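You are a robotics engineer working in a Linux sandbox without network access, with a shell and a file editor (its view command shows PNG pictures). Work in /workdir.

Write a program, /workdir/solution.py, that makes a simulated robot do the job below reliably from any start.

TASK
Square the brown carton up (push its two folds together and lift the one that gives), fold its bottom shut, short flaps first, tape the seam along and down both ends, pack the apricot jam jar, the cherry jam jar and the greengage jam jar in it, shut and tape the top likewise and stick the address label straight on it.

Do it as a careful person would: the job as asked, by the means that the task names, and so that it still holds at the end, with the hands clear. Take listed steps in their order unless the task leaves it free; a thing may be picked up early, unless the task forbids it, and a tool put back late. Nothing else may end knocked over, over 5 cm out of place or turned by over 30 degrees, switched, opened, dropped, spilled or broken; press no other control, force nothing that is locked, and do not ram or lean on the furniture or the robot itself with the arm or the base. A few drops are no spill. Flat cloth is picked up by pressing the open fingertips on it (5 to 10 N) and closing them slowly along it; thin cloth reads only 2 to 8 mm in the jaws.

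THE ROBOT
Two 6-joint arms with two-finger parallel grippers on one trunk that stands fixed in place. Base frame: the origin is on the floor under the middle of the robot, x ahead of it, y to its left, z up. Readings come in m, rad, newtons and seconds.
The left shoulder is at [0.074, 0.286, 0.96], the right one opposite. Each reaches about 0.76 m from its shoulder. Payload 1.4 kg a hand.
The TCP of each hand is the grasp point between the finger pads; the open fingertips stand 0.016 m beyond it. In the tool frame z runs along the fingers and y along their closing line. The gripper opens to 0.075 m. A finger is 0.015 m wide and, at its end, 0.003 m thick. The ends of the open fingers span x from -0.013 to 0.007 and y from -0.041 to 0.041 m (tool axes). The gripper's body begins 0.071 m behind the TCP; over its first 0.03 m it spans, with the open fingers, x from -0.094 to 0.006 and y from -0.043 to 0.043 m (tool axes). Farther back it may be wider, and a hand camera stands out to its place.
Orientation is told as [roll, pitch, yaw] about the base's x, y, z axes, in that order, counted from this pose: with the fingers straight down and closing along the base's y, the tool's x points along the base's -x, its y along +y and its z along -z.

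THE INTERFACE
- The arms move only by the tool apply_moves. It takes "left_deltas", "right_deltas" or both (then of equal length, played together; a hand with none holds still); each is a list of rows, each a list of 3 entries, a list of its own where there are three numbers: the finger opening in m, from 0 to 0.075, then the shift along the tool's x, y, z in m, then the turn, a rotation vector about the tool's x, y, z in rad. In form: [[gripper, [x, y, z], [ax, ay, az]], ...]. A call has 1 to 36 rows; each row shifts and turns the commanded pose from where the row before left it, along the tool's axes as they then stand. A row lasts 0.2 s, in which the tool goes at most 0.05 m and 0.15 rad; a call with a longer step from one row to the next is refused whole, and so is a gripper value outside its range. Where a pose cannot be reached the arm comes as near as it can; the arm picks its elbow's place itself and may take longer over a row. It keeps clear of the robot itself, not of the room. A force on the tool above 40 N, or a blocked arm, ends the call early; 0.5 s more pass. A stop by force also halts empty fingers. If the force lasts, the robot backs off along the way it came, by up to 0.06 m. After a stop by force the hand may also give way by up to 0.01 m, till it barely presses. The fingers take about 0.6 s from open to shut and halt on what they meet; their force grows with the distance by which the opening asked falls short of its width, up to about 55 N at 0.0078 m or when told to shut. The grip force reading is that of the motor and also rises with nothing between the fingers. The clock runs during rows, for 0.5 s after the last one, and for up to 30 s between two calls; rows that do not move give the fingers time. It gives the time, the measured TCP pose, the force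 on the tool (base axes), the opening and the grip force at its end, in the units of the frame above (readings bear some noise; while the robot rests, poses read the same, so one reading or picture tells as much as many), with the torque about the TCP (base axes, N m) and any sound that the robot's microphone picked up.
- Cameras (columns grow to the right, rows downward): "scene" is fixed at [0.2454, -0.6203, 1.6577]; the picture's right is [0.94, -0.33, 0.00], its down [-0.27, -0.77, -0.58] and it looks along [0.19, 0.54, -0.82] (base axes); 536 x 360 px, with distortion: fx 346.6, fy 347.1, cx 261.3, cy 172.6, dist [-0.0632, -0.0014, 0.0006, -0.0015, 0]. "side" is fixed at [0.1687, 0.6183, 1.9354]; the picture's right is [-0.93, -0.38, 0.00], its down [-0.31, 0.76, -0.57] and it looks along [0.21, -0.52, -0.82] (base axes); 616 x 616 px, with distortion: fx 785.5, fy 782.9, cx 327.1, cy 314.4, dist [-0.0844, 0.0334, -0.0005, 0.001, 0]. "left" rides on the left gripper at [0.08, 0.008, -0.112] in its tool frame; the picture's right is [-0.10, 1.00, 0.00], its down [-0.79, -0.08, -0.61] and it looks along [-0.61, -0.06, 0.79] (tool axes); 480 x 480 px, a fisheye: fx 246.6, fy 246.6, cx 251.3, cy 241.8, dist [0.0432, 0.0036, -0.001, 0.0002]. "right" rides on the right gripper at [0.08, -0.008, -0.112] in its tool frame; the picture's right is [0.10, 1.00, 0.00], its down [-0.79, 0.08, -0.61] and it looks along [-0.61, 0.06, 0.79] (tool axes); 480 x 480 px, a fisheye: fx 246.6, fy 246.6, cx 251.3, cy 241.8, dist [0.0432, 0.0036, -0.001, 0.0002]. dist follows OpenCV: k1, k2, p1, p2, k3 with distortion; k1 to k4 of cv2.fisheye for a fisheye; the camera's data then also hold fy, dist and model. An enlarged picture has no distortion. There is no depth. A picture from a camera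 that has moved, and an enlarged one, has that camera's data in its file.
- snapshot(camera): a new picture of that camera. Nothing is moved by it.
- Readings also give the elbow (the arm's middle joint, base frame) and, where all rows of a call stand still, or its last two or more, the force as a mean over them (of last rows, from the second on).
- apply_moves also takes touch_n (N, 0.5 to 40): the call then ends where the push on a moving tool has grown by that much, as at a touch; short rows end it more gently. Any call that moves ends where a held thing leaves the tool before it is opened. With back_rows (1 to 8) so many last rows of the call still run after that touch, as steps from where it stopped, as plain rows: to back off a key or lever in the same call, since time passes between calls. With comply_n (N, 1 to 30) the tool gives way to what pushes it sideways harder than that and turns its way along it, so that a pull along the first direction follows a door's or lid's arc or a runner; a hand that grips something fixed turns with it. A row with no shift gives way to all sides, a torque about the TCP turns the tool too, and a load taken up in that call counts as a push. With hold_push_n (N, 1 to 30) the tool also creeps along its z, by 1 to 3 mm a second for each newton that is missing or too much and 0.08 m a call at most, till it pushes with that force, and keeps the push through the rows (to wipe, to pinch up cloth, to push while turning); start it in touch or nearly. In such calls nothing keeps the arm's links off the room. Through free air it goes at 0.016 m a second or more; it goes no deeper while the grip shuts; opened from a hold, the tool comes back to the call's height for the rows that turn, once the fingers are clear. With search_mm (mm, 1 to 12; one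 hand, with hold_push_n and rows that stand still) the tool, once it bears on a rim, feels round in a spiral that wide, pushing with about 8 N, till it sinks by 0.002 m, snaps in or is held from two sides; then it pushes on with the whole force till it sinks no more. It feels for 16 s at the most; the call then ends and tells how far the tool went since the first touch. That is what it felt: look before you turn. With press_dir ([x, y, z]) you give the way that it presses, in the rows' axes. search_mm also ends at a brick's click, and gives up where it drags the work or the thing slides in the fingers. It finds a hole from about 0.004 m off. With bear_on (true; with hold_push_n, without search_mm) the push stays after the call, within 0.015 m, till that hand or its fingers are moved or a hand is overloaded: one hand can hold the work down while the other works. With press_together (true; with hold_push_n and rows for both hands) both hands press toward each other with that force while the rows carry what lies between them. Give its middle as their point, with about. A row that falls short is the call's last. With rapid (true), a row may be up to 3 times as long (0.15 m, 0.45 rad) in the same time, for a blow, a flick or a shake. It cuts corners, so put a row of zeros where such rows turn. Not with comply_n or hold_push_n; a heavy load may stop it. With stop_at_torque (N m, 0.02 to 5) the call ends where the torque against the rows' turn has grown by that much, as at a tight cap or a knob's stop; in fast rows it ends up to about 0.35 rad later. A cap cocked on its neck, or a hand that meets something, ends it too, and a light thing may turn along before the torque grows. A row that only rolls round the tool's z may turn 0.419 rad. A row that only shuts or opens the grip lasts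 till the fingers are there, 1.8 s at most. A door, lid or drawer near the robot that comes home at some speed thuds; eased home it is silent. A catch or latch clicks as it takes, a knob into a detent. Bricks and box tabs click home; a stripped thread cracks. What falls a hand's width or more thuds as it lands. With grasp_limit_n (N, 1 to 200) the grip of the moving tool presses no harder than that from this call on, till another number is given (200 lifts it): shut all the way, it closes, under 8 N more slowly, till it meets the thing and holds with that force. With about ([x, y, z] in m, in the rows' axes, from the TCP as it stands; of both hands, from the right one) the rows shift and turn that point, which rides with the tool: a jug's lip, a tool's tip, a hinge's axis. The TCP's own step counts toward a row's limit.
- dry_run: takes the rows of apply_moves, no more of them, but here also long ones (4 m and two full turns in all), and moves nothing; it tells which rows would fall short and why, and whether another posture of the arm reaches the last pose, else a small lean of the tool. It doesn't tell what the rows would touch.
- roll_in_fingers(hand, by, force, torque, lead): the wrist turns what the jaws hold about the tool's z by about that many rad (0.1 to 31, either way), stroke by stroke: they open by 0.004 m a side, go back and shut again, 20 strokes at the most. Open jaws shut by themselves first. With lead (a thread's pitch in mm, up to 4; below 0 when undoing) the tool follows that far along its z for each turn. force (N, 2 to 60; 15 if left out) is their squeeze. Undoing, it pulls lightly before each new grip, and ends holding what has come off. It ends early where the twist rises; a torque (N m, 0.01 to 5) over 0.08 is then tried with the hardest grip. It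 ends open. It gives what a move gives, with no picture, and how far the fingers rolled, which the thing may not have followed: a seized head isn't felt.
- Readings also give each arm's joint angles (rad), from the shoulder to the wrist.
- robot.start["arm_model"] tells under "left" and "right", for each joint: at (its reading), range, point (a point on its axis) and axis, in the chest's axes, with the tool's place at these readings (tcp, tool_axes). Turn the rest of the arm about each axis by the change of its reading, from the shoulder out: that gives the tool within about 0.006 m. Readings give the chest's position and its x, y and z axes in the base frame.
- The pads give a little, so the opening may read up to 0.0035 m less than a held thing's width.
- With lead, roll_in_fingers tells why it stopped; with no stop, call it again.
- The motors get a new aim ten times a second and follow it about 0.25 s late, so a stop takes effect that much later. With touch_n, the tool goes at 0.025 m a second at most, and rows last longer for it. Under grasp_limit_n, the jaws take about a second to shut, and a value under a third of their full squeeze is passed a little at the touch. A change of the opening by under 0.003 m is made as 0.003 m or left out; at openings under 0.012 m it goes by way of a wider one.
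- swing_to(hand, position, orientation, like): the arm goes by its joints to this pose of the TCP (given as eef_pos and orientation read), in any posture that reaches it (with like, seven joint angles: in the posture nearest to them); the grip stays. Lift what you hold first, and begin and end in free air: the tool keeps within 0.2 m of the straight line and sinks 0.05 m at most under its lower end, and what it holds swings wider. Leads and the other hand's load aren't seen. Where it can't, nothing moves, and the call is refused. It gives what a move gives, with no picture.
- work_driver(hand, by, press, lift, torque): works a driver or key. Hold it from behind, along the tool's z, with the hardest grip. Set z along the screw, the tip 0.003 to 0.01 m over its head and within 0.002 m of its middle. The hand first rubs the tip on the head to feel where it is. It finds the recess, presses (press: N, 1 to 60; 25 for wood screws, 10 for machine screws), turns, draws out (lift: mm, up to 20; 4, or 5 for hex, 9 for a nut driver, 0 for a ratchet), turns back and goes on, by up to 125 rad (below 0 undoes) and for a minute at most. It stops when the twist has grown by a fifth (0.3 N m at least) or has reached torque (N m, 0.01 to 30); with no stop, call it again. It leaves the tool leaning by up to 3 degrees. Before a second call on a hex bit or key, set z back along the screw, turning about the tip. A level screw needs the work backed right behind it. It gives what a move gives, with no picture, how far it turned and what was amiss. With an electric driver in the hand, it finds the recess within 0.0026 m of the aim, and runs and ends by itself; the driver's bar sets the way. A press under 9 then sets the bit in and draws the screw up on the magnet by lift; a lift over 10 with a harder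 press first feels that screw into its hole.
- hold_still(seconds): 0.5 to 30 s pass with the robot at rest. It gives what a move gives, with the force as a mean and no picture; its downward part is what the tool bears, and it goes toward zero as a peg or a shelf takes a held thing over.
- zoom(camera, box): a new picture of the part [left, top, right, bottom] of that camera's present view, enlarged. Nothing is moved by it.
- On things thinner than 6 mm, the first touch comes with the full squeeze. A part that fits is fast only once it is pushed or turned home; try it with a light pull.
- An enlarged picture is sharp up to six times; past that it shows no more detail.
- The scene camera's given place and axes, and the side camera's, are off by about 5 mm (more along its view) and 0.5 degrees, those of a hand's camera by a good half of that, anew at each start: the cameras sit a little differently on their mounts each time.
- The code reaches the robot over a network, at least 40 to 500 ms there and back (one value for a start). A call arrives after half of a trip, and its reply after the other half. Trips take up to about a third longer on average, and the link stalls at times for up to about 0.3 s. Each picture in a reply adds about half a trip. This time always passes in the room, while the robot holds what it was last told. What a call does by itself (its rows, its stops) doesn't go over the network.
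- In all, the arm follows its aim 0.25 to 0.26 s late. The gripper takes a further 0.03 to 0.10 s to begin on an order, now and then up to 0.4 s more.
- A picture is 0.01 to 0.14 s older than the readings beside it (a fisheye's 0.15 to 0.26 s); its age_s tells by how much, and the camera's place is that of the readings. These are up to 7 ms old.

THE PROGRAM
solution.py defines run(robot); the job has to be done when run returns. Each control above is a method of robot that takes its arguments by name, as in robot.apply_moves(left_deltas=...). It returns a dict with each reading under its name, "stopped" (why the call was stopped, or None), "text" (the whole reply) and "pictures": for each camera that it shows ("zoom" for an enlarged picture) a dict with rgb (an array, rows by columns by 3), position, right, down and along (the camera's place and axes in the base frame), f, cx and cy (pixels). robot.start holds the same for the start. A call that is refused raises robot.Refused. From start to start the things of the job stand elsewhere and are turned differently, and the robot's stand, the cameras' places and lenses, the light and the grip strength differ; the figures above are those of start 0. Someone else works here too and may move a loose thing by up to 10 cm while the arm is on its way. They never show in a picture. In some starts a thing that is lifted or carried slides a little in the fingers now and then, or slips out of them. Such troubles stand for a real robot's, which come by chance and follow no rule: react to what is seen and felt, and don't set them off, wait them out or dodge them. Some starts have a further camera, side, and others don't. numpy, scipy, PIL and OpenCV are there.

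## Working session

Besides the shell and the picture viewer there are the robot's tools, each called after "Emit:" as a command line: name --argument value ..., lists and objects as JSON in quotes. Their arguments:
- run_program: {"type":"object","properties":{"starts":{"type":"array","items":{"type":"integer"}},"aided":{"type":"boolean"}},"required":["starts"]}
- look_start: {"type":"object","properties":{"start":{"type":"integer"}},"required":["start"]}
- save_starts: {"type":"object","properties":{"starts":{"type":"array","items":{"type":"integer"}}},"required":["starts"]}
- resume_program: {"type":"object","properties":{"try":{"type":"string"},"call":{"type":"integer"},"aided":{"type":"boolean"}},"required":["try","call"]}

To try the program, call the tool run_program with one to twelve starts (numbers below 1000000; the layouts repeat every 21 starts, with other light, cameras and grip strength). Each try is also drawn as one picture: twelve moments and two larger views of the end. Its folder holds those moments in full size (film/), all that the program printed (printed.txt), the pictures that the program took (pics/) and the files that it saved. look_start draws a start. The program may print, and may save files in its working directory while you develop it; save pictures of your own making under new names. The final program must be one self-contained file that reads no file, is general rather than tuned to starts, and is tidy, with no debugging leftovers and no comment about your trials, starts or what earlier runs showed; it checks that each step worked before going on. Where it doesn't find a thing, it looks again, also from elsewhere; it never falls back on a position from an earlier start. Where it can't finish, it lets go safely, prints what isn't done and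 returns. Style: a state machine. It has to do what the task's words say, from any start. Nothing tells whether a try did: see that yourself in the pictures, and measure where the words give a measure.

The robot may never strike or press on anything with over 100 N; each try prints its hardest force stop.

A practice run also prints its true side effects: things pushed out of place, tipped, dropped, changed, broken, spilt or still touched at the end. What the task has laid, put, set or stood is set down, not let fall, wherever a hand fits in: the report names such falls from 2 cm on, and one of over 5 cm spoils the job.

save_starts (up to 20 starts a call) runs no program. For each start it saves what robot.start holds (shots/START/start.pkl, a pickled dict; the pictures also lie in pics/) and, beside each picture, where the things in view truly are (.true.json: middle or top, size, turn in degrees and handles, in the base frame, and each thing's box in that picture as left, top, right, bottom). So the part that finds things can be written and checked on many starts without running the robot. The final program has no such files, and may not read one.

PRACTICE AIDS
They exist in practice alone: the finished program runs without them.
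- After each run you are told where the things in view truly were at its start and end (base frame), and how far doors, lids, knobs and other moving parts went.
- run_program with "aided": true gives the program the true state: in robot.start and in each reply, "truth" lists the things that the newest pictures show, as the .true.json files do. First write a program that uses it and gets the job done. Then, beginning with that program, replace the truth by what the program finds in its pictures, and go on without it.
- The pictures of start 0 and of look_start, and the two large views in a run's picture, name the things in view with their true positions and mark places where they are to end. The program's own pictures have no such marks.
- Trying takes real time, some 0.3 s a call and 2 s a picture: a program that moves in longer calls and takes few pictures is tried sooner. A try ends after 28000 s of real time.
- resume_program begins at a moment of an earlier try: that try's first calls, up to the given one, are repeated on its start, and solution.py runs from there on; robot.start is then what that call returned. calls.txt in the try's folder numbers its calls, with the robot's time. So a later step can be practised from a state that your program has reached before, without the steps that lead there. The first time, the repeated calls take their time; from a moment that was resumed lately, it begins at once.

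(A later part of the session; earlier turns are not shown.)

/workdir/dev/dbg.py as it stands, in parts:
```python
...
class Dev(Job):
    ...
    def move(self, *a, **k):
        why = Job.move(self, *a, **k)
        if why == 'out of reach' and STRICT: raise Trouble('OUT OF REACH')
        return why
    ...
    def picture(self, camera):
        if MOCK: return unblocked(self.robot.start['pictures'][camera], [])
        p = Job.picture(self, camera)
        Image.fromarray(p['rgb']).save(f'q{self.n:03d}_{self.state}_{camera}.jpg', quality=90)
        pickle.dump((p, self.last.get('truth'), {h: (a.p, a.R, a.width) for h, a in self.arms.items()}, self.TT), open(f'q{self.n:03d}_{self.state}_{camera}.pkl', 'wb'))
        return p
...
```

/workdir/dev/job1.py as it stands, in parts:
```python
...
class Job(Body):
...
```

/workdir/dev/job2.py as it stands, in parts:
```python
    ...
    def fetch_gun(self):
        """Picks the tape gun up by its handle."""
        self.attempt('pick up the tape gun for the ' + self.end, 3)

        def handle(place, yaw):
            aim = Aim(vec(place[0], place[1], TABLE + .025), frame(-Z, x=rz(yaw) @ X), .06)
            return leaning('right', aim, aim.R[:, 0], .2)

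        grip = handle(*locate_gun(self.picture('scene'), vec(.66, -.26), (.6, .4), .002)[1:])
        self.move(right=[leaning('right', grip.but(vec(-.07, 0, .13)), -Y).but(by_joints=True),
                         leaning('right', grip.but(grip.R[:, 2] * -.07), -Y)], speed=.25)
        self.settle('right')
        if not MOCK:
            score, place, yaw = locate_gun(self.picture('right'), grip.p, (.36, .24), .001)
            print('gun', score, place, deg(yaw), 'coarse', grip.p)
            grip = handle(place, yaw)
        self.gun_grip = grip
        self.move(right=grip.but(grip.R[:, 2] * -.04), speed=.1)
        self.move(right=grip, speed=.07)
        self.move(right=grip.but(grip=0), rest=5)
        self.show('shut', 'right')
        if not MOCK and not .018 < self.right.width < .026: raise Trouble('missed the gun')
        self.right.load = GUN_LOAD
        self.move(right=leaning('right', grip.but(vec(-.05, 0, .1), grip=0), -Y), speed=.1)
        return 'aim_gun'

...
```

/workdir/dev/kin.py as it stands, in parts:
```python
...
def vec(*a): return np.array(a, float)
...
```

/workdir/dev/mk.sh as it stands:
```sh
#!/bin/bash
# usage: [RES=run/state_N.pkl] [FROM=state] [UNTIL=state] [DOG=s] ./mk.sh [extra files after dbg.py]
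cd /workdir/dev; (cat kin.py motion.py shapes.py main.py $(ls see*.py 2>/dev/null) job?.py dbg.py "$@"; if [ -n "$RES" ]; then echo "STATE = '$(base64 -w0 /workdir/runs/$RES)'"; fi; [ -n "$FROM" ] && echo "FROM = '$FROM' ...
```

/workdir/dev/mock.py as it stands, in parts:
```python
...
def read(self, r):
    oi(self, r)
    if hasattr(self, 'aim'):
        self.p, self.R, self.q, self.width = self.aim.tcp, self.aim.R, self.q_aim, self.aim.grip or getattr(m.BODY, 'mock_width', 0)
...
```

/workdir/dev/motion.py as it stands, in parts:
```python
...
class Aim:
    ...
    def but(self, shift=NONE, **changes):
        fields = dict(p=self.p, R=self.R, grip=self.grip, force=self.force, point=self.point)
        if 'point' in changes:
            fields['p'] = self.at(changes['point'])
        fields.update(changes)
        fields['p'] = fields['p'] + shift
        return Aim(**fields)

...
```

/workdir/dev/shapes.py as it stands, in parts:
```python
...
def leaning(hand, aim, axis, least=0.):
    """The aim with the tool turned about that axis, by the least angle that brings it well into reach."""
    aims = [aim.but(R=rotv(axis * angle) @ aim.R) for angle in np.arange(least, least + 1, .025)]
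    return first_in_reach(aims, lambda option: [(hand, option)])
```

```bash
cd /workdir/dev; cat job3.py dbg.py see0.py
```

```text
    def tip_over(self):
        """Takes the carton's near corners between both hands' pads and stands it on its far end."""
        self.attempt('tip the carton on its end', 3)
        self.peer(self.box, *HANDS)
        box, goal = self.find_box(), self.spot

        def clasp(at, s, z, lean, force, gap=0.):
            aims = {}
            for hand, side in ('left', 1), ('right', -1):
                R = frame(rotv(-at.e * side * .92) @ -Z, x=-at.e)
                aim = Aim(at.centre + at.way(s, side * (WIDE + gap), z), R, .075, -at.w * side * force, pad(.075, -np.sign(R[2, 1])))
                aims[hand] = leaning(hand, aim, -at.w, lean)
            return aims

        def play(*steps, **how):
            return self.move(**{hand: [aims[hand] for aims in steps] for hand in HANDS}, **how)

        over = clasp(box, -.08, .22, .5, 0, .035)
        self.move(**{hand: aim.but(by_joints=True) for hand, aim in over.items()}, speed=.25)
        play(clasp(box, -.075, .14, .5, 0, .018))
        self.settle(*HANDS)
        self.show('ready'); self.picture('left'); self.picture('right')
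        play(clasp(box, -.075, .14, .5, 1), clasp(box, -.075, .14, .5, 7), speed=.05)
        self.show('squeezed')
        for s, z, lean in (-.05, .19, .4), (-.02, .225, .25), (0, .245, .1), (.035, .215, .05), (.075, .175, 0):
            play(clasp(goal if z > .19 or s > 0 else box, s, z, lean, 7), speed=.07)
            self.show(f'z {z}'); self.angles()
        play(clasp(goal, .075, .175, 0, 0), clasp(goal, .075, .18, 0, 0, .02), clasp(goal, .04, .26, .3, 0, .04), speed=.08)
        self.park(*HANDS)
        self.picture('scene')
        return 'turn_over'

    def turn_over(self):
        """Takes the carton, which stands on its end, by a long flap and sets it down on its bottom."""
        self.attempt('set the carton on its bottom', 3)
        self.peer(self.spot, 'left')
        box, goal = self.find_tipped(), self.spot

        def pinch(at, s, z, lean, grip=0, force=NONE):
            R = frame(rotv(-at.w * lean) @ -Z, x=-at.e)
            return Aim(at.centre + at.way(s, -WIDE + .002, z), R, grip, force, TIP)

        def hold(s, z):
            return leaning('left', pinch(goal, s, z, 0), -goal.w, .1)

        self.move(left=[pinch(box, -.125, .23, .9, .04).but(by_joints=True), pinch(box, -.1, .14, 1.3, .04)], speed=.25)
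        self.settle('left')
        self.picture('left')
        self.move(left=pinch(box, -.055, .125, 1.45, .04), speed=.08)
        self.move(left=pinch(box, -.055, .125, 1.45), rest=3)
        self.show('shut', 'left'); self.angles()
        if self.left.width < .001: raise Trouble('missed the flap')
        self.move(left=[pinch(box, -.055, .17, 1.3), pinch(goal, -.04, .205, .8), hold(-.03, .205), hold(-.025, .17)], speed=.1)
        self.show('edge', 'left'); self.angles()
        self.move(left=hold(-.025, .17), rest=2, options=dict(grasp_limit_n=4))
        for s, z in (0, .157), (.02, .136):
            self.move(left=hold(s, z).but(force=-Z * 2), speed=.06)
            self.show(f'z {z}', 'left'); self.angles()
        down = self.left.aim.but(force=NONE)
        self.move(left=down.but(grip=.025), rest=1, options=dict(grasp_limit_n=200))
        self.move(left=leaning('left', down.but(goal.way(-.03, 0, .07), grip=.025), -goal.w), speed=.1)
        self.park('left')
        self.picture('scene')
        self.end, self.seam = 'top', SEAM_ON_BOTTOM
        return 'pack'

    def pack(self):
        """Sets the next jar into the carton; the hand's wide side goes toward the carton's middle."""
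        name = JARS[self.packed]
        self.attempt('pack the ' + name, 4)
        s, camera_side, tilt = ((.067, 1, .5), (.003, 1, .02), (-.064, -1, .3))[self.packed]
        self.peer(self.spot, 'right')
        box = self.box = self.find_box()

        def holding(place, yaw):
            return Aim(place, rz(yaw) @ rx(math.pi) @ ry(tilt), .075, point=TIP)

        def grip_at(place):
            grips = [holding(vec(place[0], place[1], JAR_TOP - .018), turn)
                     for turn in np.arange(1.6, 3.2, .1)]
            return first_in_reach(grips, lambda aim: [('right', aim), ('right', aim.but(Z * .05))], .15)

        def inside(s, z):
            aim = holding(box.centre + box.e * s + Z * z, box.yaw + (camera_side < 0) * math.pi).but(grip=0)
            aim = leaning('right', aim, box.e)
            return aim.but(box.w * (aim.R[:, 2] @ box.w) * np.clip(.174 - z, 0, .1) * .7)

        grip = grip_at(self.find_jar(name))
        self.move(right=leaning('right', grip.but(Z * .17), -Y).but(by_joints=True), speed=.25)
        self.picture('right')
        self.move(right=grip.but(Z * .05), speed=.2)
        self.settle('right')
        self.picture('right')
        self.move(right=grip, speed=.07)
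        self.move(right=grip.but(grip=0), rest=4)
        self.show('shut', 'right')
        if not MOCK and self.right.width < .04: raise Trouble('missed the jar')
        self.right.load = JAR_LOAD
        self.move(right=[grip.but(Z * .04, grip=0), leaning('right', grip.but(Z * .18, grip=0), -Y)], speed=.15)
        self.move(right=inside(s * .5, .245).but(by_joints=True), speed=.2)
        self.settle('right')
        self.show('over', 'right'); self.picture('right')
        self.move(right=[inside(s * .5, .19), inside(s * .7, .14), inside(s, .1), inside(s, .075)], speed=.08)
        self.show('in', 'right'); self.angles()
        self.move(right=inside(s, .052), speed=.04)
        self.right.load = None
        self.move(right=inside(s, .05), speed=.04)
        self.show('down', 'right'); print(self.TT[name]["centre"], self.TT[name]["tilt"])
        self.move(right=inside(s, .052).but(grip=.064), rest=2)
        self.move(right=[aim.but(grip=.064) for aim in (inside(s, .085), inside(s * .7, .14), inside(s * .5, .21))], speed=.1)
        self.picture('right')
        print(self.TT[name]["centre"], self.TT[name]["tilt"])
        self.packed += 1
        return 'pack' if self.packed < len(JARS) else 'fold_short'

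    def pinching(self, centre, yaw, tilt, grip=0, back=0.):
        """The left hand at the near end of a label that lies there, tilted about the label's short side."""
        Q = rz(yaw)
        R = Q @ ry(tilt) @ rz(self.slant) @ frame(X, y=-Z)
        return Aim(centre + Q @ vec(-.042, -.015 * self.slant, 0) - R[:, 2] * back, R, grip, point=TIP)

    def label(self):
        """Pinches the label where it stands out over the feeder and lifts it off."""
        self.attempt('pick up the label', 4)
        self.peer(self.box, *HANDS)
        self.park('right')
        box = self.box = self.find_box()
        centre, yaw = self.find_label()

        def poses(option):
            self.slant, tilt = option
            return [('left', aim) for aim in (self.pinching(centre, yaw, tilt), self.pinching(centre, yaw, tilt, back=.04),
                                              self.pinching(box.at(0, .028, .006), box.yaw, .55))]

        self.slant, tilt = first_in_reach([(slant, tilt) for tilt in (.55, .7, .85, 1.) for slant in (-.3, -.5, -.7, .3)], poses, .12)
        print('slant', self.slant, tilt)
        ready = self.pinching(centre, yaw, tilt, .04, .04)
        self.move(left=[self.pinching(centre + Z * .1, yaw, tilt + .1, .075, .01).but(by_joints=True)], speed=.25)
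        self.picture('left')
        self.move(left=[ready.but(Z * .03), ready], speed=.12)
        self.settle('left')
        self.picture('left')
        self.move(left=self.pinching(centre, yaw, tilt, .04), speed=.06)
        self.move(left=self.pinching(centre, yaw, tilt), rest=4)
        self.show('shut', 'left')
        self.move(left=[self.pinching(centre + Z * .02, yaw, tilt, back=.015), self.pinching(centre + vec(.02, -.02, .14), yaw, tilt)], speed=.1)
        self.picture('left')
        return 'stick'

    def stick(self):
        """Lays the label on the carton from its free end; the right hand pins it and then rubs it down."""
        box = self.box

        def laying(s, h, tilt, grip=0, back=0.):
            return self.pinching(box.at(s, .028, h), box.yaw, tilt, grip, back)

        def rub(s, h, down=0, t=0.):
            return leaning('right', Aim(box.at(s, .028 + t, h), frame(-Z, x=-box.w), 0, -Z * down, TIP), box.e, .55)

        self.move(left=laying(.04, .105, .15).but(by_joints=True), speed=.18)
        self.settle('left')
        self.picture('left'); print(self.TT['address label'])
        self.move(left=[laying(.03, .05, .2), laying(.015, .025, .4), laying(0, .01, .55)],
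                  right=[rub(.04, .15, t=-.08).but(by_joints=True)], speed=.1)
        self.settle('left')
        self.show('laid', 'left'); self.picture('left'); print(self.TT['address label'])
        self.move(right=[rub(.035, .06), rub(.035, .02)], speed=.12)
        self.settle('right')
        self.move(right=[rub(.035, 0, 2), rub(.035, 0, 8)], speed=.05)
        self.show('pinned')
        self.move(left=laying(0, .014, .55, .014), rest=2)
        self.move(left=[laying(-.03, .014, .55, .014), laying(-.04, .02, .55, .014, .05)], speed=.06)
        self.move(left=laying(-.04, .1, .55, .014, .05).but(box.w * .05), speed=.15)
        self.park('left')
        for s in .05, .018, .002, -.014, -.03, -.046:
            self.move(right=[self.right.aim.but(Z * .018, force=NONE), rub(s, .018), rub(s, 0, 2), rub(s, 0, 8)], speed=.08)
        self.move(right=[rub(s, .03), rub(0, .1, t=-.08)], speed=.15)
        self.peer(box, 'right')
        self.park('right')
        self.look('done', box.at(0, 0, 0), .3); print(self.TT['address label'])
        return None

import pickle, json, base64
from PIL import Image
np.set_printoptions(precision=4, suppress=True, linewidth=170)
STATE = None; MOCK = False; BODY = None; FROM = None; UNTIL = None; PICS = True; STRICT = True; TOP = False; QUIET = True
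class Dev(Job):
    n = 0; T = {}; fresh = {}; was = None; state = 'survey'; mock_width = .003
    def call(self, name, **args):
        r = Job.call(self, name, **args); self.n += 1; self.last = r
        if r.get('clock') is not None: self.clock = r['clock']
        if r.get('truth'): self.T = {t['name'].replace('brown carton ', ''): t for t in r['truth']}; self.TT = {**self.TT, **self.T}
        if name == 'snapshot': self.fresh = {**(self.fresh if self.was == name else {}), **self.T}
        self.was = name
        odd = [l for l in r['text'].split('\n') if not l.startswith(('stop', 'clock', 'left_', 'right_', 'chest', 'left joints', 'right joints', 'picture', 'zoom', 'heard' if QUIET else 'zoom'))]
        if name == 'apply_moves' and (odd or r['stopped']): print(f'[{self.n}]', r['stopped'], [o[:200] for o in odd])
        return r
    def move(self, *a, **k):
        why = Job.move(self, *a, **k)
        if why == 'out of reach' and STRICT: raise Trouble('OUT OF REACH')
        return why
    def mark(self, tag=''):
        d = {k: v for k, v in self.__dict__.items() if k not in ('robot', 'last')}
        pickle.dump(d, open(f'state_{self.n}.pkl', 'wb')); print(f'== mark {tag} call {self.n} t={self.clock}')
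    def show(self, tag, *hs):
        for h in hs or HANDS:
            a = self.arms[h]
            print(f'{tag} {h[0]} p', np.round(a.at(a.aim.point), 3), 'err', np.round((a.at(a.aim.point) - a.aim.p) * 1e3), 'deg', np.round(np.degrees(logr(a.R @ a.aim.R.T)), 1), 'F', a.force, 'w', a.width, 'm %.2f' % margin(h, a.aim.tcp, a.aim.R))
    def snap(self, cam, name, box=None):
        r = self.call('zoom', camera=cam, box=box) if box else self.call('snapshot', camera=cam)
        p = r['pictures']['zoom' if box else cam]; name = f'p{self.n:03d}_{name}'
        Image.fromarray(p['rgb']).save(name + '.png'); pickle.dump((p, r.get('truth'), {h: (a.p, a.R, a.width) for h, a in self.arms.items()}), open(name + '.pkl', 'wb'))
        return p
    def look(self, name, P, size=.55, cam=None):
        cam = cam or ('side' if 'side' in self.cams else 'scene')
        c = self.cams[cam]; P = np.array(P, float)
        u, v = project(c, P); h = size / 2 * c['f'] / norm(P - c['position']); H, W = c['shape']
        self.snap(cam, name, [int(max(0, u - h * W / H)), int(max(0, v - h)), int(min(W, u + h * W / H)), int(min(H, v + h))])
        self.angles(name)
    def angles(self, tag=''):
        c = self.T.get('brown carton', {}); i = self.T.get('inside', {})
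        print('  ', tag, ' '.join(f"{''.join(w[0] for w in k.split())}={t['now']:.0f}" for k, t in sorted(self.T.items()) if 'now' in t), i.get('top'), i.get('yaw'), 'tilt', c.get('tilt'))
    def depth(self):
        if MOCK: return
        t = self.T.get('back bottom flap'); u = self.T.get('back wall'); v = self.T.get('back top flap')
        if not t or not (u or v): return
        c = vec(*t['centre']); d = unit(c - vec(*(u or v)['centre'])); e = vec(*t['axis']); e = e * np.sign(e @ self.right.R[:, 0])
        p = self.right.at(self.right.aim.point) - c
        print('   in flap: s %.3f depth %.3f off %.3f' % (.255 + p @ e, .0375 - p @ d, p @ np.cross(d, e)), 'tool', np.round(self.right.R[:, 2] @ np.column_stack([e, d, np.cross(d, e)]), 2))
    def world(self):
        T = self.T0; out = []
        for k in ('label feeder', 'jam board', 'apricot jam jar', 'cherry jam jar', 'greengage jam jar'):
            if k in T and k not in getattr(self, 'gone', ()): out.append((k, vec(*T[k]['centre']), rz(rad(T[k]['yaw'])), vec(*T[k]['size']) / 2))
        out.append(('~table', vec(.9, 0, .7), np.eye(3), vec(.62, 1, .04)))
        if self.state not in ('survey', 'pry', 'square', 'stand', 'turn_over', 'tip_over'):
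            b = self.spot; H = getattr(self, 'box', b).seam
            out.append(('~carton', b.centre + Z * H / 2, b.Q, vec(.105, .075, H / 2)))
            if self.state in ('fold_short', 'pack'):
                for t in (-1, 1): out.append((f'~long{t}', b.centre + Z * (H + .037) + b.w * t * .073, b.Q, vec(.102, .002, .038)))
            if self.state == 'pack':
                out.pop(-3)
                for t in (-1, 1): out.append((f'short{t}', b.centre + Z * (H + .07) / 2 + b.e * t * .103, b.Q, vec(.002, .075, (H + .07) / 2)))
                for t in (-1, 1): out.append((f'long{t}', b.centre + Z * (H + .075) / 2 + b.w * t * .073, b.Q, vec(.105, .002, (H + .075) / 2)))
        return out
    def find_scene(self):
        T = self.T0; jars = [vec(*t['centre']) for k, t in T.items() if k.endswith('jar')]
        feeder = vec(*T['address label']['centre']) + X * .026; board = vec(*T['jam board']['centre'])
        edge = min(feeder[0] - .075, board[0] - .11)
        self.spot = Box((max(.45, edge + .09), np.clip(max(board[1] + .275, T['red tape gun']['centre'][1] + .26), -.01, .07)), WORK_YAW, SEAM_ON_FLAPS); print('spot', self.spot.centre)
    def picture(self, camera):
        if MOCK: return unblocked(self.robot.start['pictures'][camera], [])
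        p = Job.picture(self, camera)
        Image.fromarray(p['rgb']).save(f'q{self.n:03d}_{self.state}_{camera}.jpg', quality=90)
        pickle.dump((p, self.last.get('truth'), {h: (a.p, a.R, a.width) for h, a in self.arms.items()}, self.TT), open(f'q{self.n:03d}_{self.state}_{camera}.pkl', 'wb'))
        return p
    def find_flat(self):
        i = self.TT['inside']; yaw = rad(i['yaw'] + 90); Q = rz(yaw)
        return Flat(vec(*i['top']) + Q @ vec(.042, .105, 0), yaw)
    def find_box(self):
        seam = self.seam
        if MOCK: return Box(self.spot.centre, self.spot.yaw, seam)
        T = self.fresh
        f = T.get('brown carton'); th = rad(T.get('left wall', T.get('right wall', {})).get('now', 90))
        yaw0 = rad((f or T.get('back wall') or T['inside'])['yaw']); yaw = (yaw0 - WORK_YAW + math.pi / 2) % math.pi + WORK_YAW - math.pi / 2
        if 'inside' in T: c = vec(*T['inside']['top']) + rz(yaw0) @ X * .075 * math.cos(th)
        elif 'left wall' in T and 'right wall' in T: c = (vec(*T['left wall']['centre']) + T['right wall']['centre']) / 2
        elif 'back wall' in T and f: c = (vec(*f['centre']) + T['back wall']['centre']) / 2
        else:
            c = vec(*(f or T['back wall'])['centre']); w = rz(yaw) @ Y
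            c = c + w * .074 * np.sign((self.spot.centre - c) @ w)
        print('box', c, deg(yaw), deg(th))
        return Box(c, yaw, seam, math.cos(th))
    def both(self):
        self.snap('scene', 'boxs'); T = {**self.T}; self.snap('side' if 'side' in self.cams else 'scene', 'boxs'); T.update(self.T); return T
    def find_tipped(self):
        if MOCK: return Box(self.spot.at(.02, 0), self.spot.yaw, .21)
        T = self.fresh; i = vec(*T['inside']['top']); n = i - (T.get('brown carton') or T['back wall'])['centre']
        n = unit(vec(n[0], n[1], 0)); a = math.atan2(n[1], n[0]); side = np.sign(n @ self.spot.w); yaw = a - side * math.atan2(.076, .042)
        print('tipped', i, deg(yaw)); return Box(i - rz(yaw) @ X * .078, yaw, .21)
    def find_label(self):
        t = self.TT['address label']; return vec(*t['centre']), rad(t['yaw'] + 90)
    def roller_truly(self):
        t = self.T.get('red tape gun')
        if not t or MOCK: return None
        c, h = vec(*t['centre']), vec(*t['handles'][0]); R = self.right.R
        a = unit(c - h); b = unit(R[:, 1] - a * (a @ R[:, 1])); k = math.atan2(17, 93)
        u, v = a * math.cos(k) + b * math.sin(k), b * math.cos(k) - a * math.sin(k)
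        return c + u * .1415 + v * .0503
    def true_roller(self):
        p = self.roller_truly()
        return None if p is None else np.round(self.box.Q.T @ (p - self.box.at(0, 0)) * 1e3)
    def find_roller(self):
        p = self.roller_truly()
        if p is None: print('NO GUN TRUTH'); return 0.
        print('roller error', np.round(self.box.Q.T @ (p - self.right.at(ROLLER)) * 1e3))
        return (self.right.at(ROLLER) - p) @ self.box.w
    packed = 0
    def find_jar(self, name):
        self.gone = JARS[:self.packed + 1]
        return vec(*self.TT[name]['centre'])
def run(robot):
    global BODY
    b = BODY = Dev(robot); b.last = robot.start; b.clock = 0
    if STATE:
        import io
        class U(pickle.Unpickler):
            def find_class(s, m, n): return globals()[n] if n in globals() and not m.startswith('numpy') else super().find_class(m, n)
        b.__dict__.update(U(io.BytesIO(base64.b64decode(STATE))).load())
    else:
        b.cams = {k: {**{a: v for a, v in p.items() if a != 'rgb'}, 'shape': p['rgb'].shape[:2]} for k, p in robot.start['pictures'].items()}
        b.T = b.T0 = b.TT = {t['name'].replace('brown carton ', ''): t for t in robot.start.get('truth', [])}
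    b.state = FROM or b.state
    if FROM and not STATE:
        b.find_scene(); b.park(*HANDS)
        if FROM in ('pack', 'label', 'stick') or TOP: b.gone = JARS * (FROM != 'pack'); b.end, b.seam = 'top', SEAM_ON_BOTTOM
    for _ in range(60):
        if b.state in (None, UNTIL) or not hasattr(b, b.state): break
        try:
            b.state = getattr(b, b.state)()
        except Trouble as e:
            print('TROUBLE', e); b.picture('scene'); break
        b.mark(b.state)


def unblocked(picture, hands):
    """Marks the picture's pixels that neither the lens's rim nor these hands cover; a hand is a pose and an opening."""
    clear = np.ones(picture['rgb'].shape[:2], np.uint8)
    if picture.get('model') == 'fisheye':
        rows, columns = np.indices(clear.shape)
        clear[np.hypot(columns - picture['cx'], rows - picture['cy']) > picture['f'] * 1.1] = 0
    for p, R, opening in hands:
        g = opening / 2
        parts = [[(x, y, z) for x in (-.094, .008) for y in (-.05, .05) for z in (-.068, -.1)],
                 [(x, y, z) for x in (-.08, -.008) for y in (-.035, .035) for z in (-.1, -.2)]]
        for side in -1, 1:
            slices = [[(x, side * y, z) for x in (low, .007) for y in (g - .001, g + thick)]
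                      for z, low, thick in ((.017, -.013, .004), (-.045, -.047, .022), (-.07, -.094, .042))]
            parts += [slices[0] + slices[1], slices[1] + slices[2]]
        for part in parts:
            corners = p + np.array(part) @ R.T
            share = np.linspace(0, 1, 5)[:, None, None, None]
            points = (corners[:, None] * share + corners * (1 - share)).reshape(-1, 3)
            points = points[(points - picture['position']) @ picture['along'] > .005]
            if len(points) > 2:
                outline = cv2.convexHull(np.clip(project(picture, points), -9999, 9999).astype(np.int32))
                cv2.fillConvexPoly(clear, outline, 0)
    return {**picture, 'clear': cv2.erode(clear, np.ones((9, 9), np.uint8))}


class View:
    """A picture laid out on a plane: columns run along `right`, rows along `down`, `step` metres apart."""
    def __init__(self, picture, centre, size, step, right=-Y, down=-X):
        self.centre, self.step, self.right, self.down = centre, step, right, down
        self.shape = round(size[1] / step), round(size[0] / step)
        rows, columns = np.indices(self.shape)
        pixels = project(picture, self.place(columns, rows)).astype(np.float32)
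        self.rgb = cv2.remap(picture['rgb'], pixels, None, cv2.INTER_LINEAR, borderMode=cv2.BORDER_REPLICATE).astype(np.float32)
        self.seen = cv2.remap(picture['clear'], pixels, None, cv2.INTER_NEAREST) > 0

    def place(self, column, row):
        across, along = np.asarray(column) - (self.shape[1] - 1) / 2, np.asarray(row) - (self.shape[0] - 1) / 2
        return self.centre + self.step * (across[..., None] * self.right + along[..., None] * self.down)


def best_fit(layers, yaws, reach):
    """Slides and turns a pattern over level views of one size. A layer is a view, its evidence and the weights
    as a function of the thing's own x and y. Gives the best score, place and yaw."""
    view = layers[0][0]
    offsets = np.arange(-round(reach / view.step), round(reach / view.step) + 1) * view.step
    grid = offsets[None, :, None] * view.right + offsets[:, None, None] * view.down
    best = None
    for yaw in yaws:
        x, y = grid @ rz(yaw)[:, 0], grid @ rz(yaw)[:, 1]
        score = sum(cv2.filter2D(((evidence - .5) * layer.seen).astype(np.float32), -1, weights(x, y).astype(np.float32),
                                 borderType=cv2.BORDER_CONSTANT) for layer, evidence, weights in layers)
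        row, column = np.unravel_index(score.argmax(), score.shape)
        if best is None or score[row, column] > best[0]:
            best = float(score[row, column]), view.place(column, row), yaw
    return best


def contrast(distance, band):
    """Weights that take the mean inside an outline less the mean in a band round it, given the distance from it."""
    inside, around = np.clip(.5 - distance / .002, 0, 1), np.clip(.5 - np.abs(distance - band / 2) / .002 + band / .004, 0, 1)
    return inside / inside.sum() - around / around.sum()


def rectangle(x, y, half_x, half_y):
    return np.maximum(np.abs(x) - half_x, np.abs(y) - half_y)


def redness(rgb):
    r, g, b = np.moveaxis(rgb, -1, 0)
    return np.clip(((r - g) - 1.5 * np.abs(g - b)) / (r + 30) * 8, 0, 1)


def locate_gun(picture, centre, size, step):
    """The tape gun on its side, by its red hub and handle: score, the place to grip, the way toward its head."""
    hub, handle = (View(picture, vec(centre[0], centre[1], TABLE + z), size, step) for z in (.054, .029))
    return best_fit([(hub, redness(hub.rgb), lambda x, y: contrast(np.hypot(x - .0905, y - .0257) - .037, .012) / 2),
                     (handle, redness(handle.rgb), lambda x, y: contrast(rectangle(x + .038, y, .062, .016), .016) / 2)],
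                    np.radians(np.arange(-116, -63, 2)), .145)
```

```bash
cd /workdir/dev; cat mock.py off.py dog.py top.py mont.py; ls ../shots | head -30; ls ../shots/0 ../shots/0/pics
```

```text
"""Runs /workdir/solution.py on an ideal arm with a frozen world: catches python errors, unreachable poses, near collisions."""
import sys, os, pickle, json, glob, numpy as np, types, io, contextlib
starts = [int(a) for a in sys.argv[1:]] or [0]
os.makedirs('/tmp/mock', exist_ok=True); os.chdir('/tmp/mock')
m = types.ModuleType('solution'); sys.modules['solution'] = m
exec(compile(open('/workdir/solution.py').read(), 'solution.py', 'exec'), m.__dict__)
exec(open('/workdir/dev/col.py').read(), m.__dict__)
worst = {}; near = {}; seen = {}; COL = int(os.environ.get('COL', 1)); LIM = float(os.environ.get('LIM', .008))
m.MOCK = True
if not os.environ.get('V'): m.print = lambda *a, **k: print(start, *a) if 'TROUBLE' in str(a[0]) else None
oc = m.Arm.command
def cmd(self, aim):
    mg = m.margin(self.hand, aim.tcp, aim.R)
    if mg < worst.get(self.hand, (9,))[0]: worst[self.hand] = (mg, np.round(m.ik(self.hand, aim.tcp, aim.R)[0], 2), np.round(aim.tcp, 3))
    r = oc(self, aim)
    b = m.BODY
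    if COL and b is not None:
        S = {h: m.hand_spheres(h, a.aim.tcp, a.aim.R, a.aim.grip, a.load is not None and a.load[0] > 3) for h, a in b.arms.items()}
        (n1, P1, r1), (n2, P2, r2) = S['left'], S['right']
        D = np.linalg.norm(P1[:, None] - P2[None], axis=2) - r1[:, None] - r2[None]; i, j = np.unravel_index(D.argmin(), D.shape)
        note(('arms',), D[i, j] - .007, f'L{n1[i]}-R{n2[j]}(+7)')
        self.lead = r
        if all(hasattr(a, 'lead') for a in b.arms.values()): note(('GUARD',), m.arm_gap(b.left.lead, b.right.lead), '')
        note((self.hand, 'TRUNK'), m.trunk_gap(*r) - .012, '')
        if np.linalg.norm(r[0] - aim.tcp) > .088: note((self.hand, 'LEAD'), .088 - np.linalg.norm(r[0] - aim.tcp), '')
        n, P, rr = S[self.hand]
        keep = np.array([k != 'finger' for k in n])
        for name, c, Q, half in b.world():
            d = m.box_dist(P, c, Q, half) - rr
            if name.startswith('~'): d = np.where(keep, d, 1)
            note((self.hand, name), d.min(), n[d.argmin()])
    return r
REP = {}
def report(key, value, text):
    old = REP.setdefault(key, [9, '', set()]); old[2].add(start)
    if value < old[0]: old[:2] = value, f'{text} (start {start})'
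def note(k, d, what):
    if d < near.get(k, (9,))[0]: near[k] = (d, what)
m.Arm.command = cmd
om = m.Body.move
def move(self, *a, **k):
    worst.clear(); near.clear(); r = om(self, *a, **k); f = sys._getframe(1)
    while f.f_code.co_name in ('go', 'move'): f = f.f_back
    for h, w in worst.items():
        key = (f.f_lineno, h)
        if w[0] < .05 and w[0] < seen.get(key, 9) - .03: seen[key] = w[0]; report((f.f_code.co_name, key[0], 'MARGIN', h), w[0], f'{w[0]:.2f} {w[1]} {w[2]}')
    for h, w in near.items():
        key = (f.f_lineno, h)
        if w[0] < LIM and w[0] < seen.get(key, 9) - .004 and w[0] < seen.get((f.f_code.co_name, h), 9) - .002: seen[f.f_code.co_name, h] = seen[key] = w[0]; report((f.f_code.co_name, 0, *h), w[0], f'{w[1]} {w[0]*1e3:.0f}mm line {key[0]}')
    return r
m.Body.move = move
oi = m.Arm.read
def read(self, r):
    oi(self, r)
    if hasattr(self, 'aim'):
        self.p, self.R, self.q, self.width = self.aim.tcp, self.aim.R, self.q_aim, self.aim.grip or getattr(m.BODY, 'mock_width', 0)
m.Arm.read = read
m.Dev.show = m.Dev.angles = m.Dev.look = m.Dev.snap = m.Dev.mark = lambda *a, **k: None
class R:
    class Refused(Exception): pass
    def rep(s, **k): return {**S, 'text': 'clock every row is in reach', 'clock': round(R.t, 1), **k}
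    def apply_moves(s, **k):
        for h in m.HANDS:
            for g, d, w in k.get(h + '_deltas', []): assert np.linalg.norm(d) <= .05 and np.linalg.norm(w) <= .15 and 0 <= g <= .075
        R.t += .7 + .2 * max(len(k.get(h + '_deltas', [])) for h in m.HANDS); return s.rep()
    def hold_still(s, seconds): R.t += seconds; return s.rep()
    def zoom(s, camera, box): return s.rep(pictures={'zoom': S['pictures'][camera]})
    def __getattr__(s, n): return lambda **k: s.rep()
for start in starts:
    S = pickle.load(open(f'/workdir/shots/{start}/start.pkl', 'rb')); T = {}
    for f in glob.glob(f'/workdir/shots/{start}/pics/*.true.json'):
        for t in json.load(open(f))['things']: T[t['name']] = t
    S['truth'] = list(T.values()); R.start = S; R.t = 0; seen.clear(); m.BODY = None
    m.run(R())
print('sim time %.0f' % R.t)
for k, v in REP.items(): print(*k, v[1], 'n=%d' % len(v[2]))
import pickle,json,glob,sys
for _f in ['kin.py','motion.py','shapes.py','main.py']+sorted(glob.glob('/workdir/dev/see*.py')): exec(open(_f if _f[0]=='/' else '/workdir/dev/'+_f).read())
np.set_printoptions(precision=3, suppress=True, linewidth=170)
def truth(start):
    T={}
    for f in glob.glob(f'/workdir/shots/{start}/pics/*.true.json'):
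        for t in json.load(open(f))['things']: T[t['name'].replace('brown carton ','')]=t
    return T
def shot(i): return pickle.load(open(f'/workdir/shots/{i}/start.pkl','rb'))
def sheet(ims, cols, names=None, out='/tmp/m.png'):
    ims=[np.clip(np.dstack([i]*3) if i.ndim==2 else i,0,255).astype(np.uint8) for i in ims]
    H=max(i.shape[0] for i in ims); W=max(i.shape[1] for i in ims); rows=-(-len(ims)//cols)
    M=np.zeros((rows*(H+2),cols*(W+2),3),np.uint8)
    for k,i in enumerate(ims):
        y,x=k//cols*(H+2),k%cols*(W+2); M[y:y+i.shape[0],x:x+i.shape[1]]=i
        cv2.putText(M,str(names[k] if names else k),(x+2,y+12),0,.4,(0,255,0),1)
    cv2.imwrite(out,M[...,::-1])


_run = run
def run(robot):
    import os, signal, threading, traceback
    def bark(*a):
        print('WATCHDOG', flush=True); traceback.print_stack(); raise SystemExit(1)
    try:
        signal.signal(signal.SIGALRM, bark); signal.alarm(DOGTIME)
    except Exception as e:
        print('no alarm', e)
    t = threading.Timer(DOGTIME + 30, lambda: os._exit(3)); t.daemon = True; t.start()
    t0 = time.time()
    import sys, types
    if __name__ not in sys.modules or not hasattr(sys.modules[__name__], "Arm"):
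        m = sys.modules.get(Arm.__module__) or sys.modules.setdefault(Arm.__module__, types.ModuleType(Arm.__module__))
        m.__dict__.update({k: v for k, v in globals().items() if isinstance(v, type) and v.__module__ == Arm.__module__})
    try:
        _run(robot)
    finally:
        t.cancel(); print('wall %.0f s' % (time.time() - t0))
TOP = True
import sys,cv2,numpy as np,glob
# mont.py cols height files...
cols=int(sys.argv[1]);H=int(sys.argv[2]);ims=[]
for f in sys.argv[3:]:
    a=cv2.imread(f)
    if a is None: print('missing',f); continue
    a=cv2.resize(a,(int(a.shape[1]*H/a.shape[0]),H),interpolation=cv2.INTER_AREA if a.shape[0]>H else cv2.INTER_CUBIC)
    cv2.putText(a,f.split('/')[-1][:-4],(3,14),0,.5,(0,255,0),1);ims.append(a)
rows=[np.hstack(ims[i:i+cols]) for i in range(0,len(ims),cols)]
W=max(r.shape[1] for r in rows)
cv2.imwrite('/tmp/m.png',np.vstack([np.pad(r,((0,0),(0,W-r.shape[1]),(0,0))) for r in rows]))
0
1
10
11
12
13
14
15
16
17
18
19
2
3
4
5
6
7
8
9
../shots/0:
pics
start.pkl

../shots/0/pics:
000_left.json
000_left.png
000_left.true.json
000_right.json
000_right.png
000_right.true.json
000_scene.json
000_scene.png
000_scene.true.json
000_side.json
000_side.png
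000_side.true.json
```

```bash
cd /workdir/dev; python3 - <<'E'
import re
s=open('dbg.py').read()
s=s.replace("""        T = self.T0; jars = [vec(*t['centre']) for k, t in T.items() if k.endswith('jar')]""","""        T = self.T0 = {**self.T0, **self.TT}; jars = [vec(*t['centre']) for k, t in T.items() if k.endswith('jar')]""")
s=s.replace("T['red tape gun']['centre'][1] + .26","T.get('red tape gun', {'centre': (0, -.3)})['centre'][1] + .26")
s=s.replace("""        why = Job.move(self, *a, **k)
""","""        why = Job.move(self, *a, **k)
        if MOCK: self.heard = 'heard: snap, rip'
""")
open('dbg.py','w').write(s)
E
./mk.sh; timeout 900 python3 mock.py 0 1 3 5 8 10 11 15 19
```

```text
ok
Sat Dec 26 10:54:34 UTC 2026
sim time 610
fold_short 0 arms Lfinger-Rfinger(+7) -1mm line 641 (start 0) n=9
fold_short 0 left ~long1 body 6mm line 641 (start 0) n=9
tape 0 left LEAD  -10mm line 776 (start 10) n=9
roll 0 left LEAD  -10mm line 755 (start 10) n=9
tape 0 GUARD  -0mm line 787 (start 10) n=9
roll 0 right ~carton blade -1mm line 755 (start 0) n=9
tape 0 right ~carton blade 1mm line 805 (start 15) n=9
return_gun 0 right ~table roll 1mm line 817 (start 10) n=9
pack 0 right cherry jam jar finger 6mm line 920 (start 19) n=7
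pack 0 right short1 camera 6mm line 930 (start 10) n=9
fold_long 0 left TRUNK  1mm line 682 (start 5) n=8
label 0 left label feeder finger 3mm line 969 (start 19) n=8
pry 0 right TRUNK  -5mm line 521 (start 8) n=6
fold_long 682 MARGIN left 0.04 [ 1.06  0.3   2.88 -1.49  2.36 -1.18] [0.339 0.105 0.929] (start 1) n=3
pack 0 right greengage jam jar finger 4mm line 919 (start 11) n=4
label 0 left TRUNK  -0mm line 965 (start 15) n=2
fetch_gun 0 right ~carton body -41mm line 709 (start 19) n=5
return_gun 0 right ~carton body -39mm line 822 (start 19) n=3
park 472 MARGIN left 0.02 [0.38 0.17 1.45 1.52 1.56 0.37] [0.307 0.182 1.027] (start 8) n=1
aim_gun 0 right ~carton handle -16mm line 725 (start 8) n=2
fetch_gun 0 right ~table roll 6mm line 715 (start 10) n=1
```

```bash
cd /workdir/dev; python3 - <<'E'
s=open('dbg.py').read()
s=s.replace("class Dev(Job):","""import builtins
def print(*a, **k):
    with open('log.txt', 'a') as f: builtins.print(*a, **k, file=f)
    if a and str(a[0]).startswith(('TROUBLE', 'wall', 'WATCH', 'not done', 'END')): builtins.print(*a, **k)
class Dev(Job):""")
s=s.replace("""print('TROUBLE', e); b.picture('scene'); break""","""print('TROUBLE', b.state, b.n, e); b.picture('scene'); break""")
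open('dbg.py','w').write(s)
s=open('job2.py').read()
s=s.replace("self.move(right=leaning('right', grip.but(vec(-.05, 0, .1), grip=0), -Y), speed=.1)","self.move(right=[leaning('right', grip.but(vec(x, 0, z), grip=0), -Y) for x, z in ((-.01, .04), (-.05, .18))], speed=.12)")
open('job2.py','w').write(s)
E
DOG=3600 ./mk.sh; timeout 900 python3 mock.py 0 8 10 19 | grep -v "tape\|roll\|pack"
```

```text
ok
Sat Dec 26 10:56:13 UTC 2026
sim time 611
fold_short 0 arms Lfinger-Rfinger(+7) -1mm line 641 (start 0) n=4
fold_short 0 left ~long1 body 6mm line 641 (start 0) n=4
fold_long 0 left TRUNK  1mm line 682 (start 8) n=3
label 0 left label feeder finger 3mm line 969 (start 19) n=3
park 472 MARGIN left 0.02 [0.38 0.17 1.45 1.52 1.56 0.37] [0.307 0.182 1.027] (start 8) n=1
pry 0 right TRUNK  -5mm line 521 (start 8) n=2
fetch_gun 0 right ~carton body -41mm line 709 (start 19) n=3
return_gun 0 right ~carton body -39mm line 822 (start 19) n=2
fold_long 682 MARGIN left 0.05 [ 1.07  0.7   2.57 -1.49  2.51 -1.11] [0.368 0.067 0.861] (start 10) n=1
```

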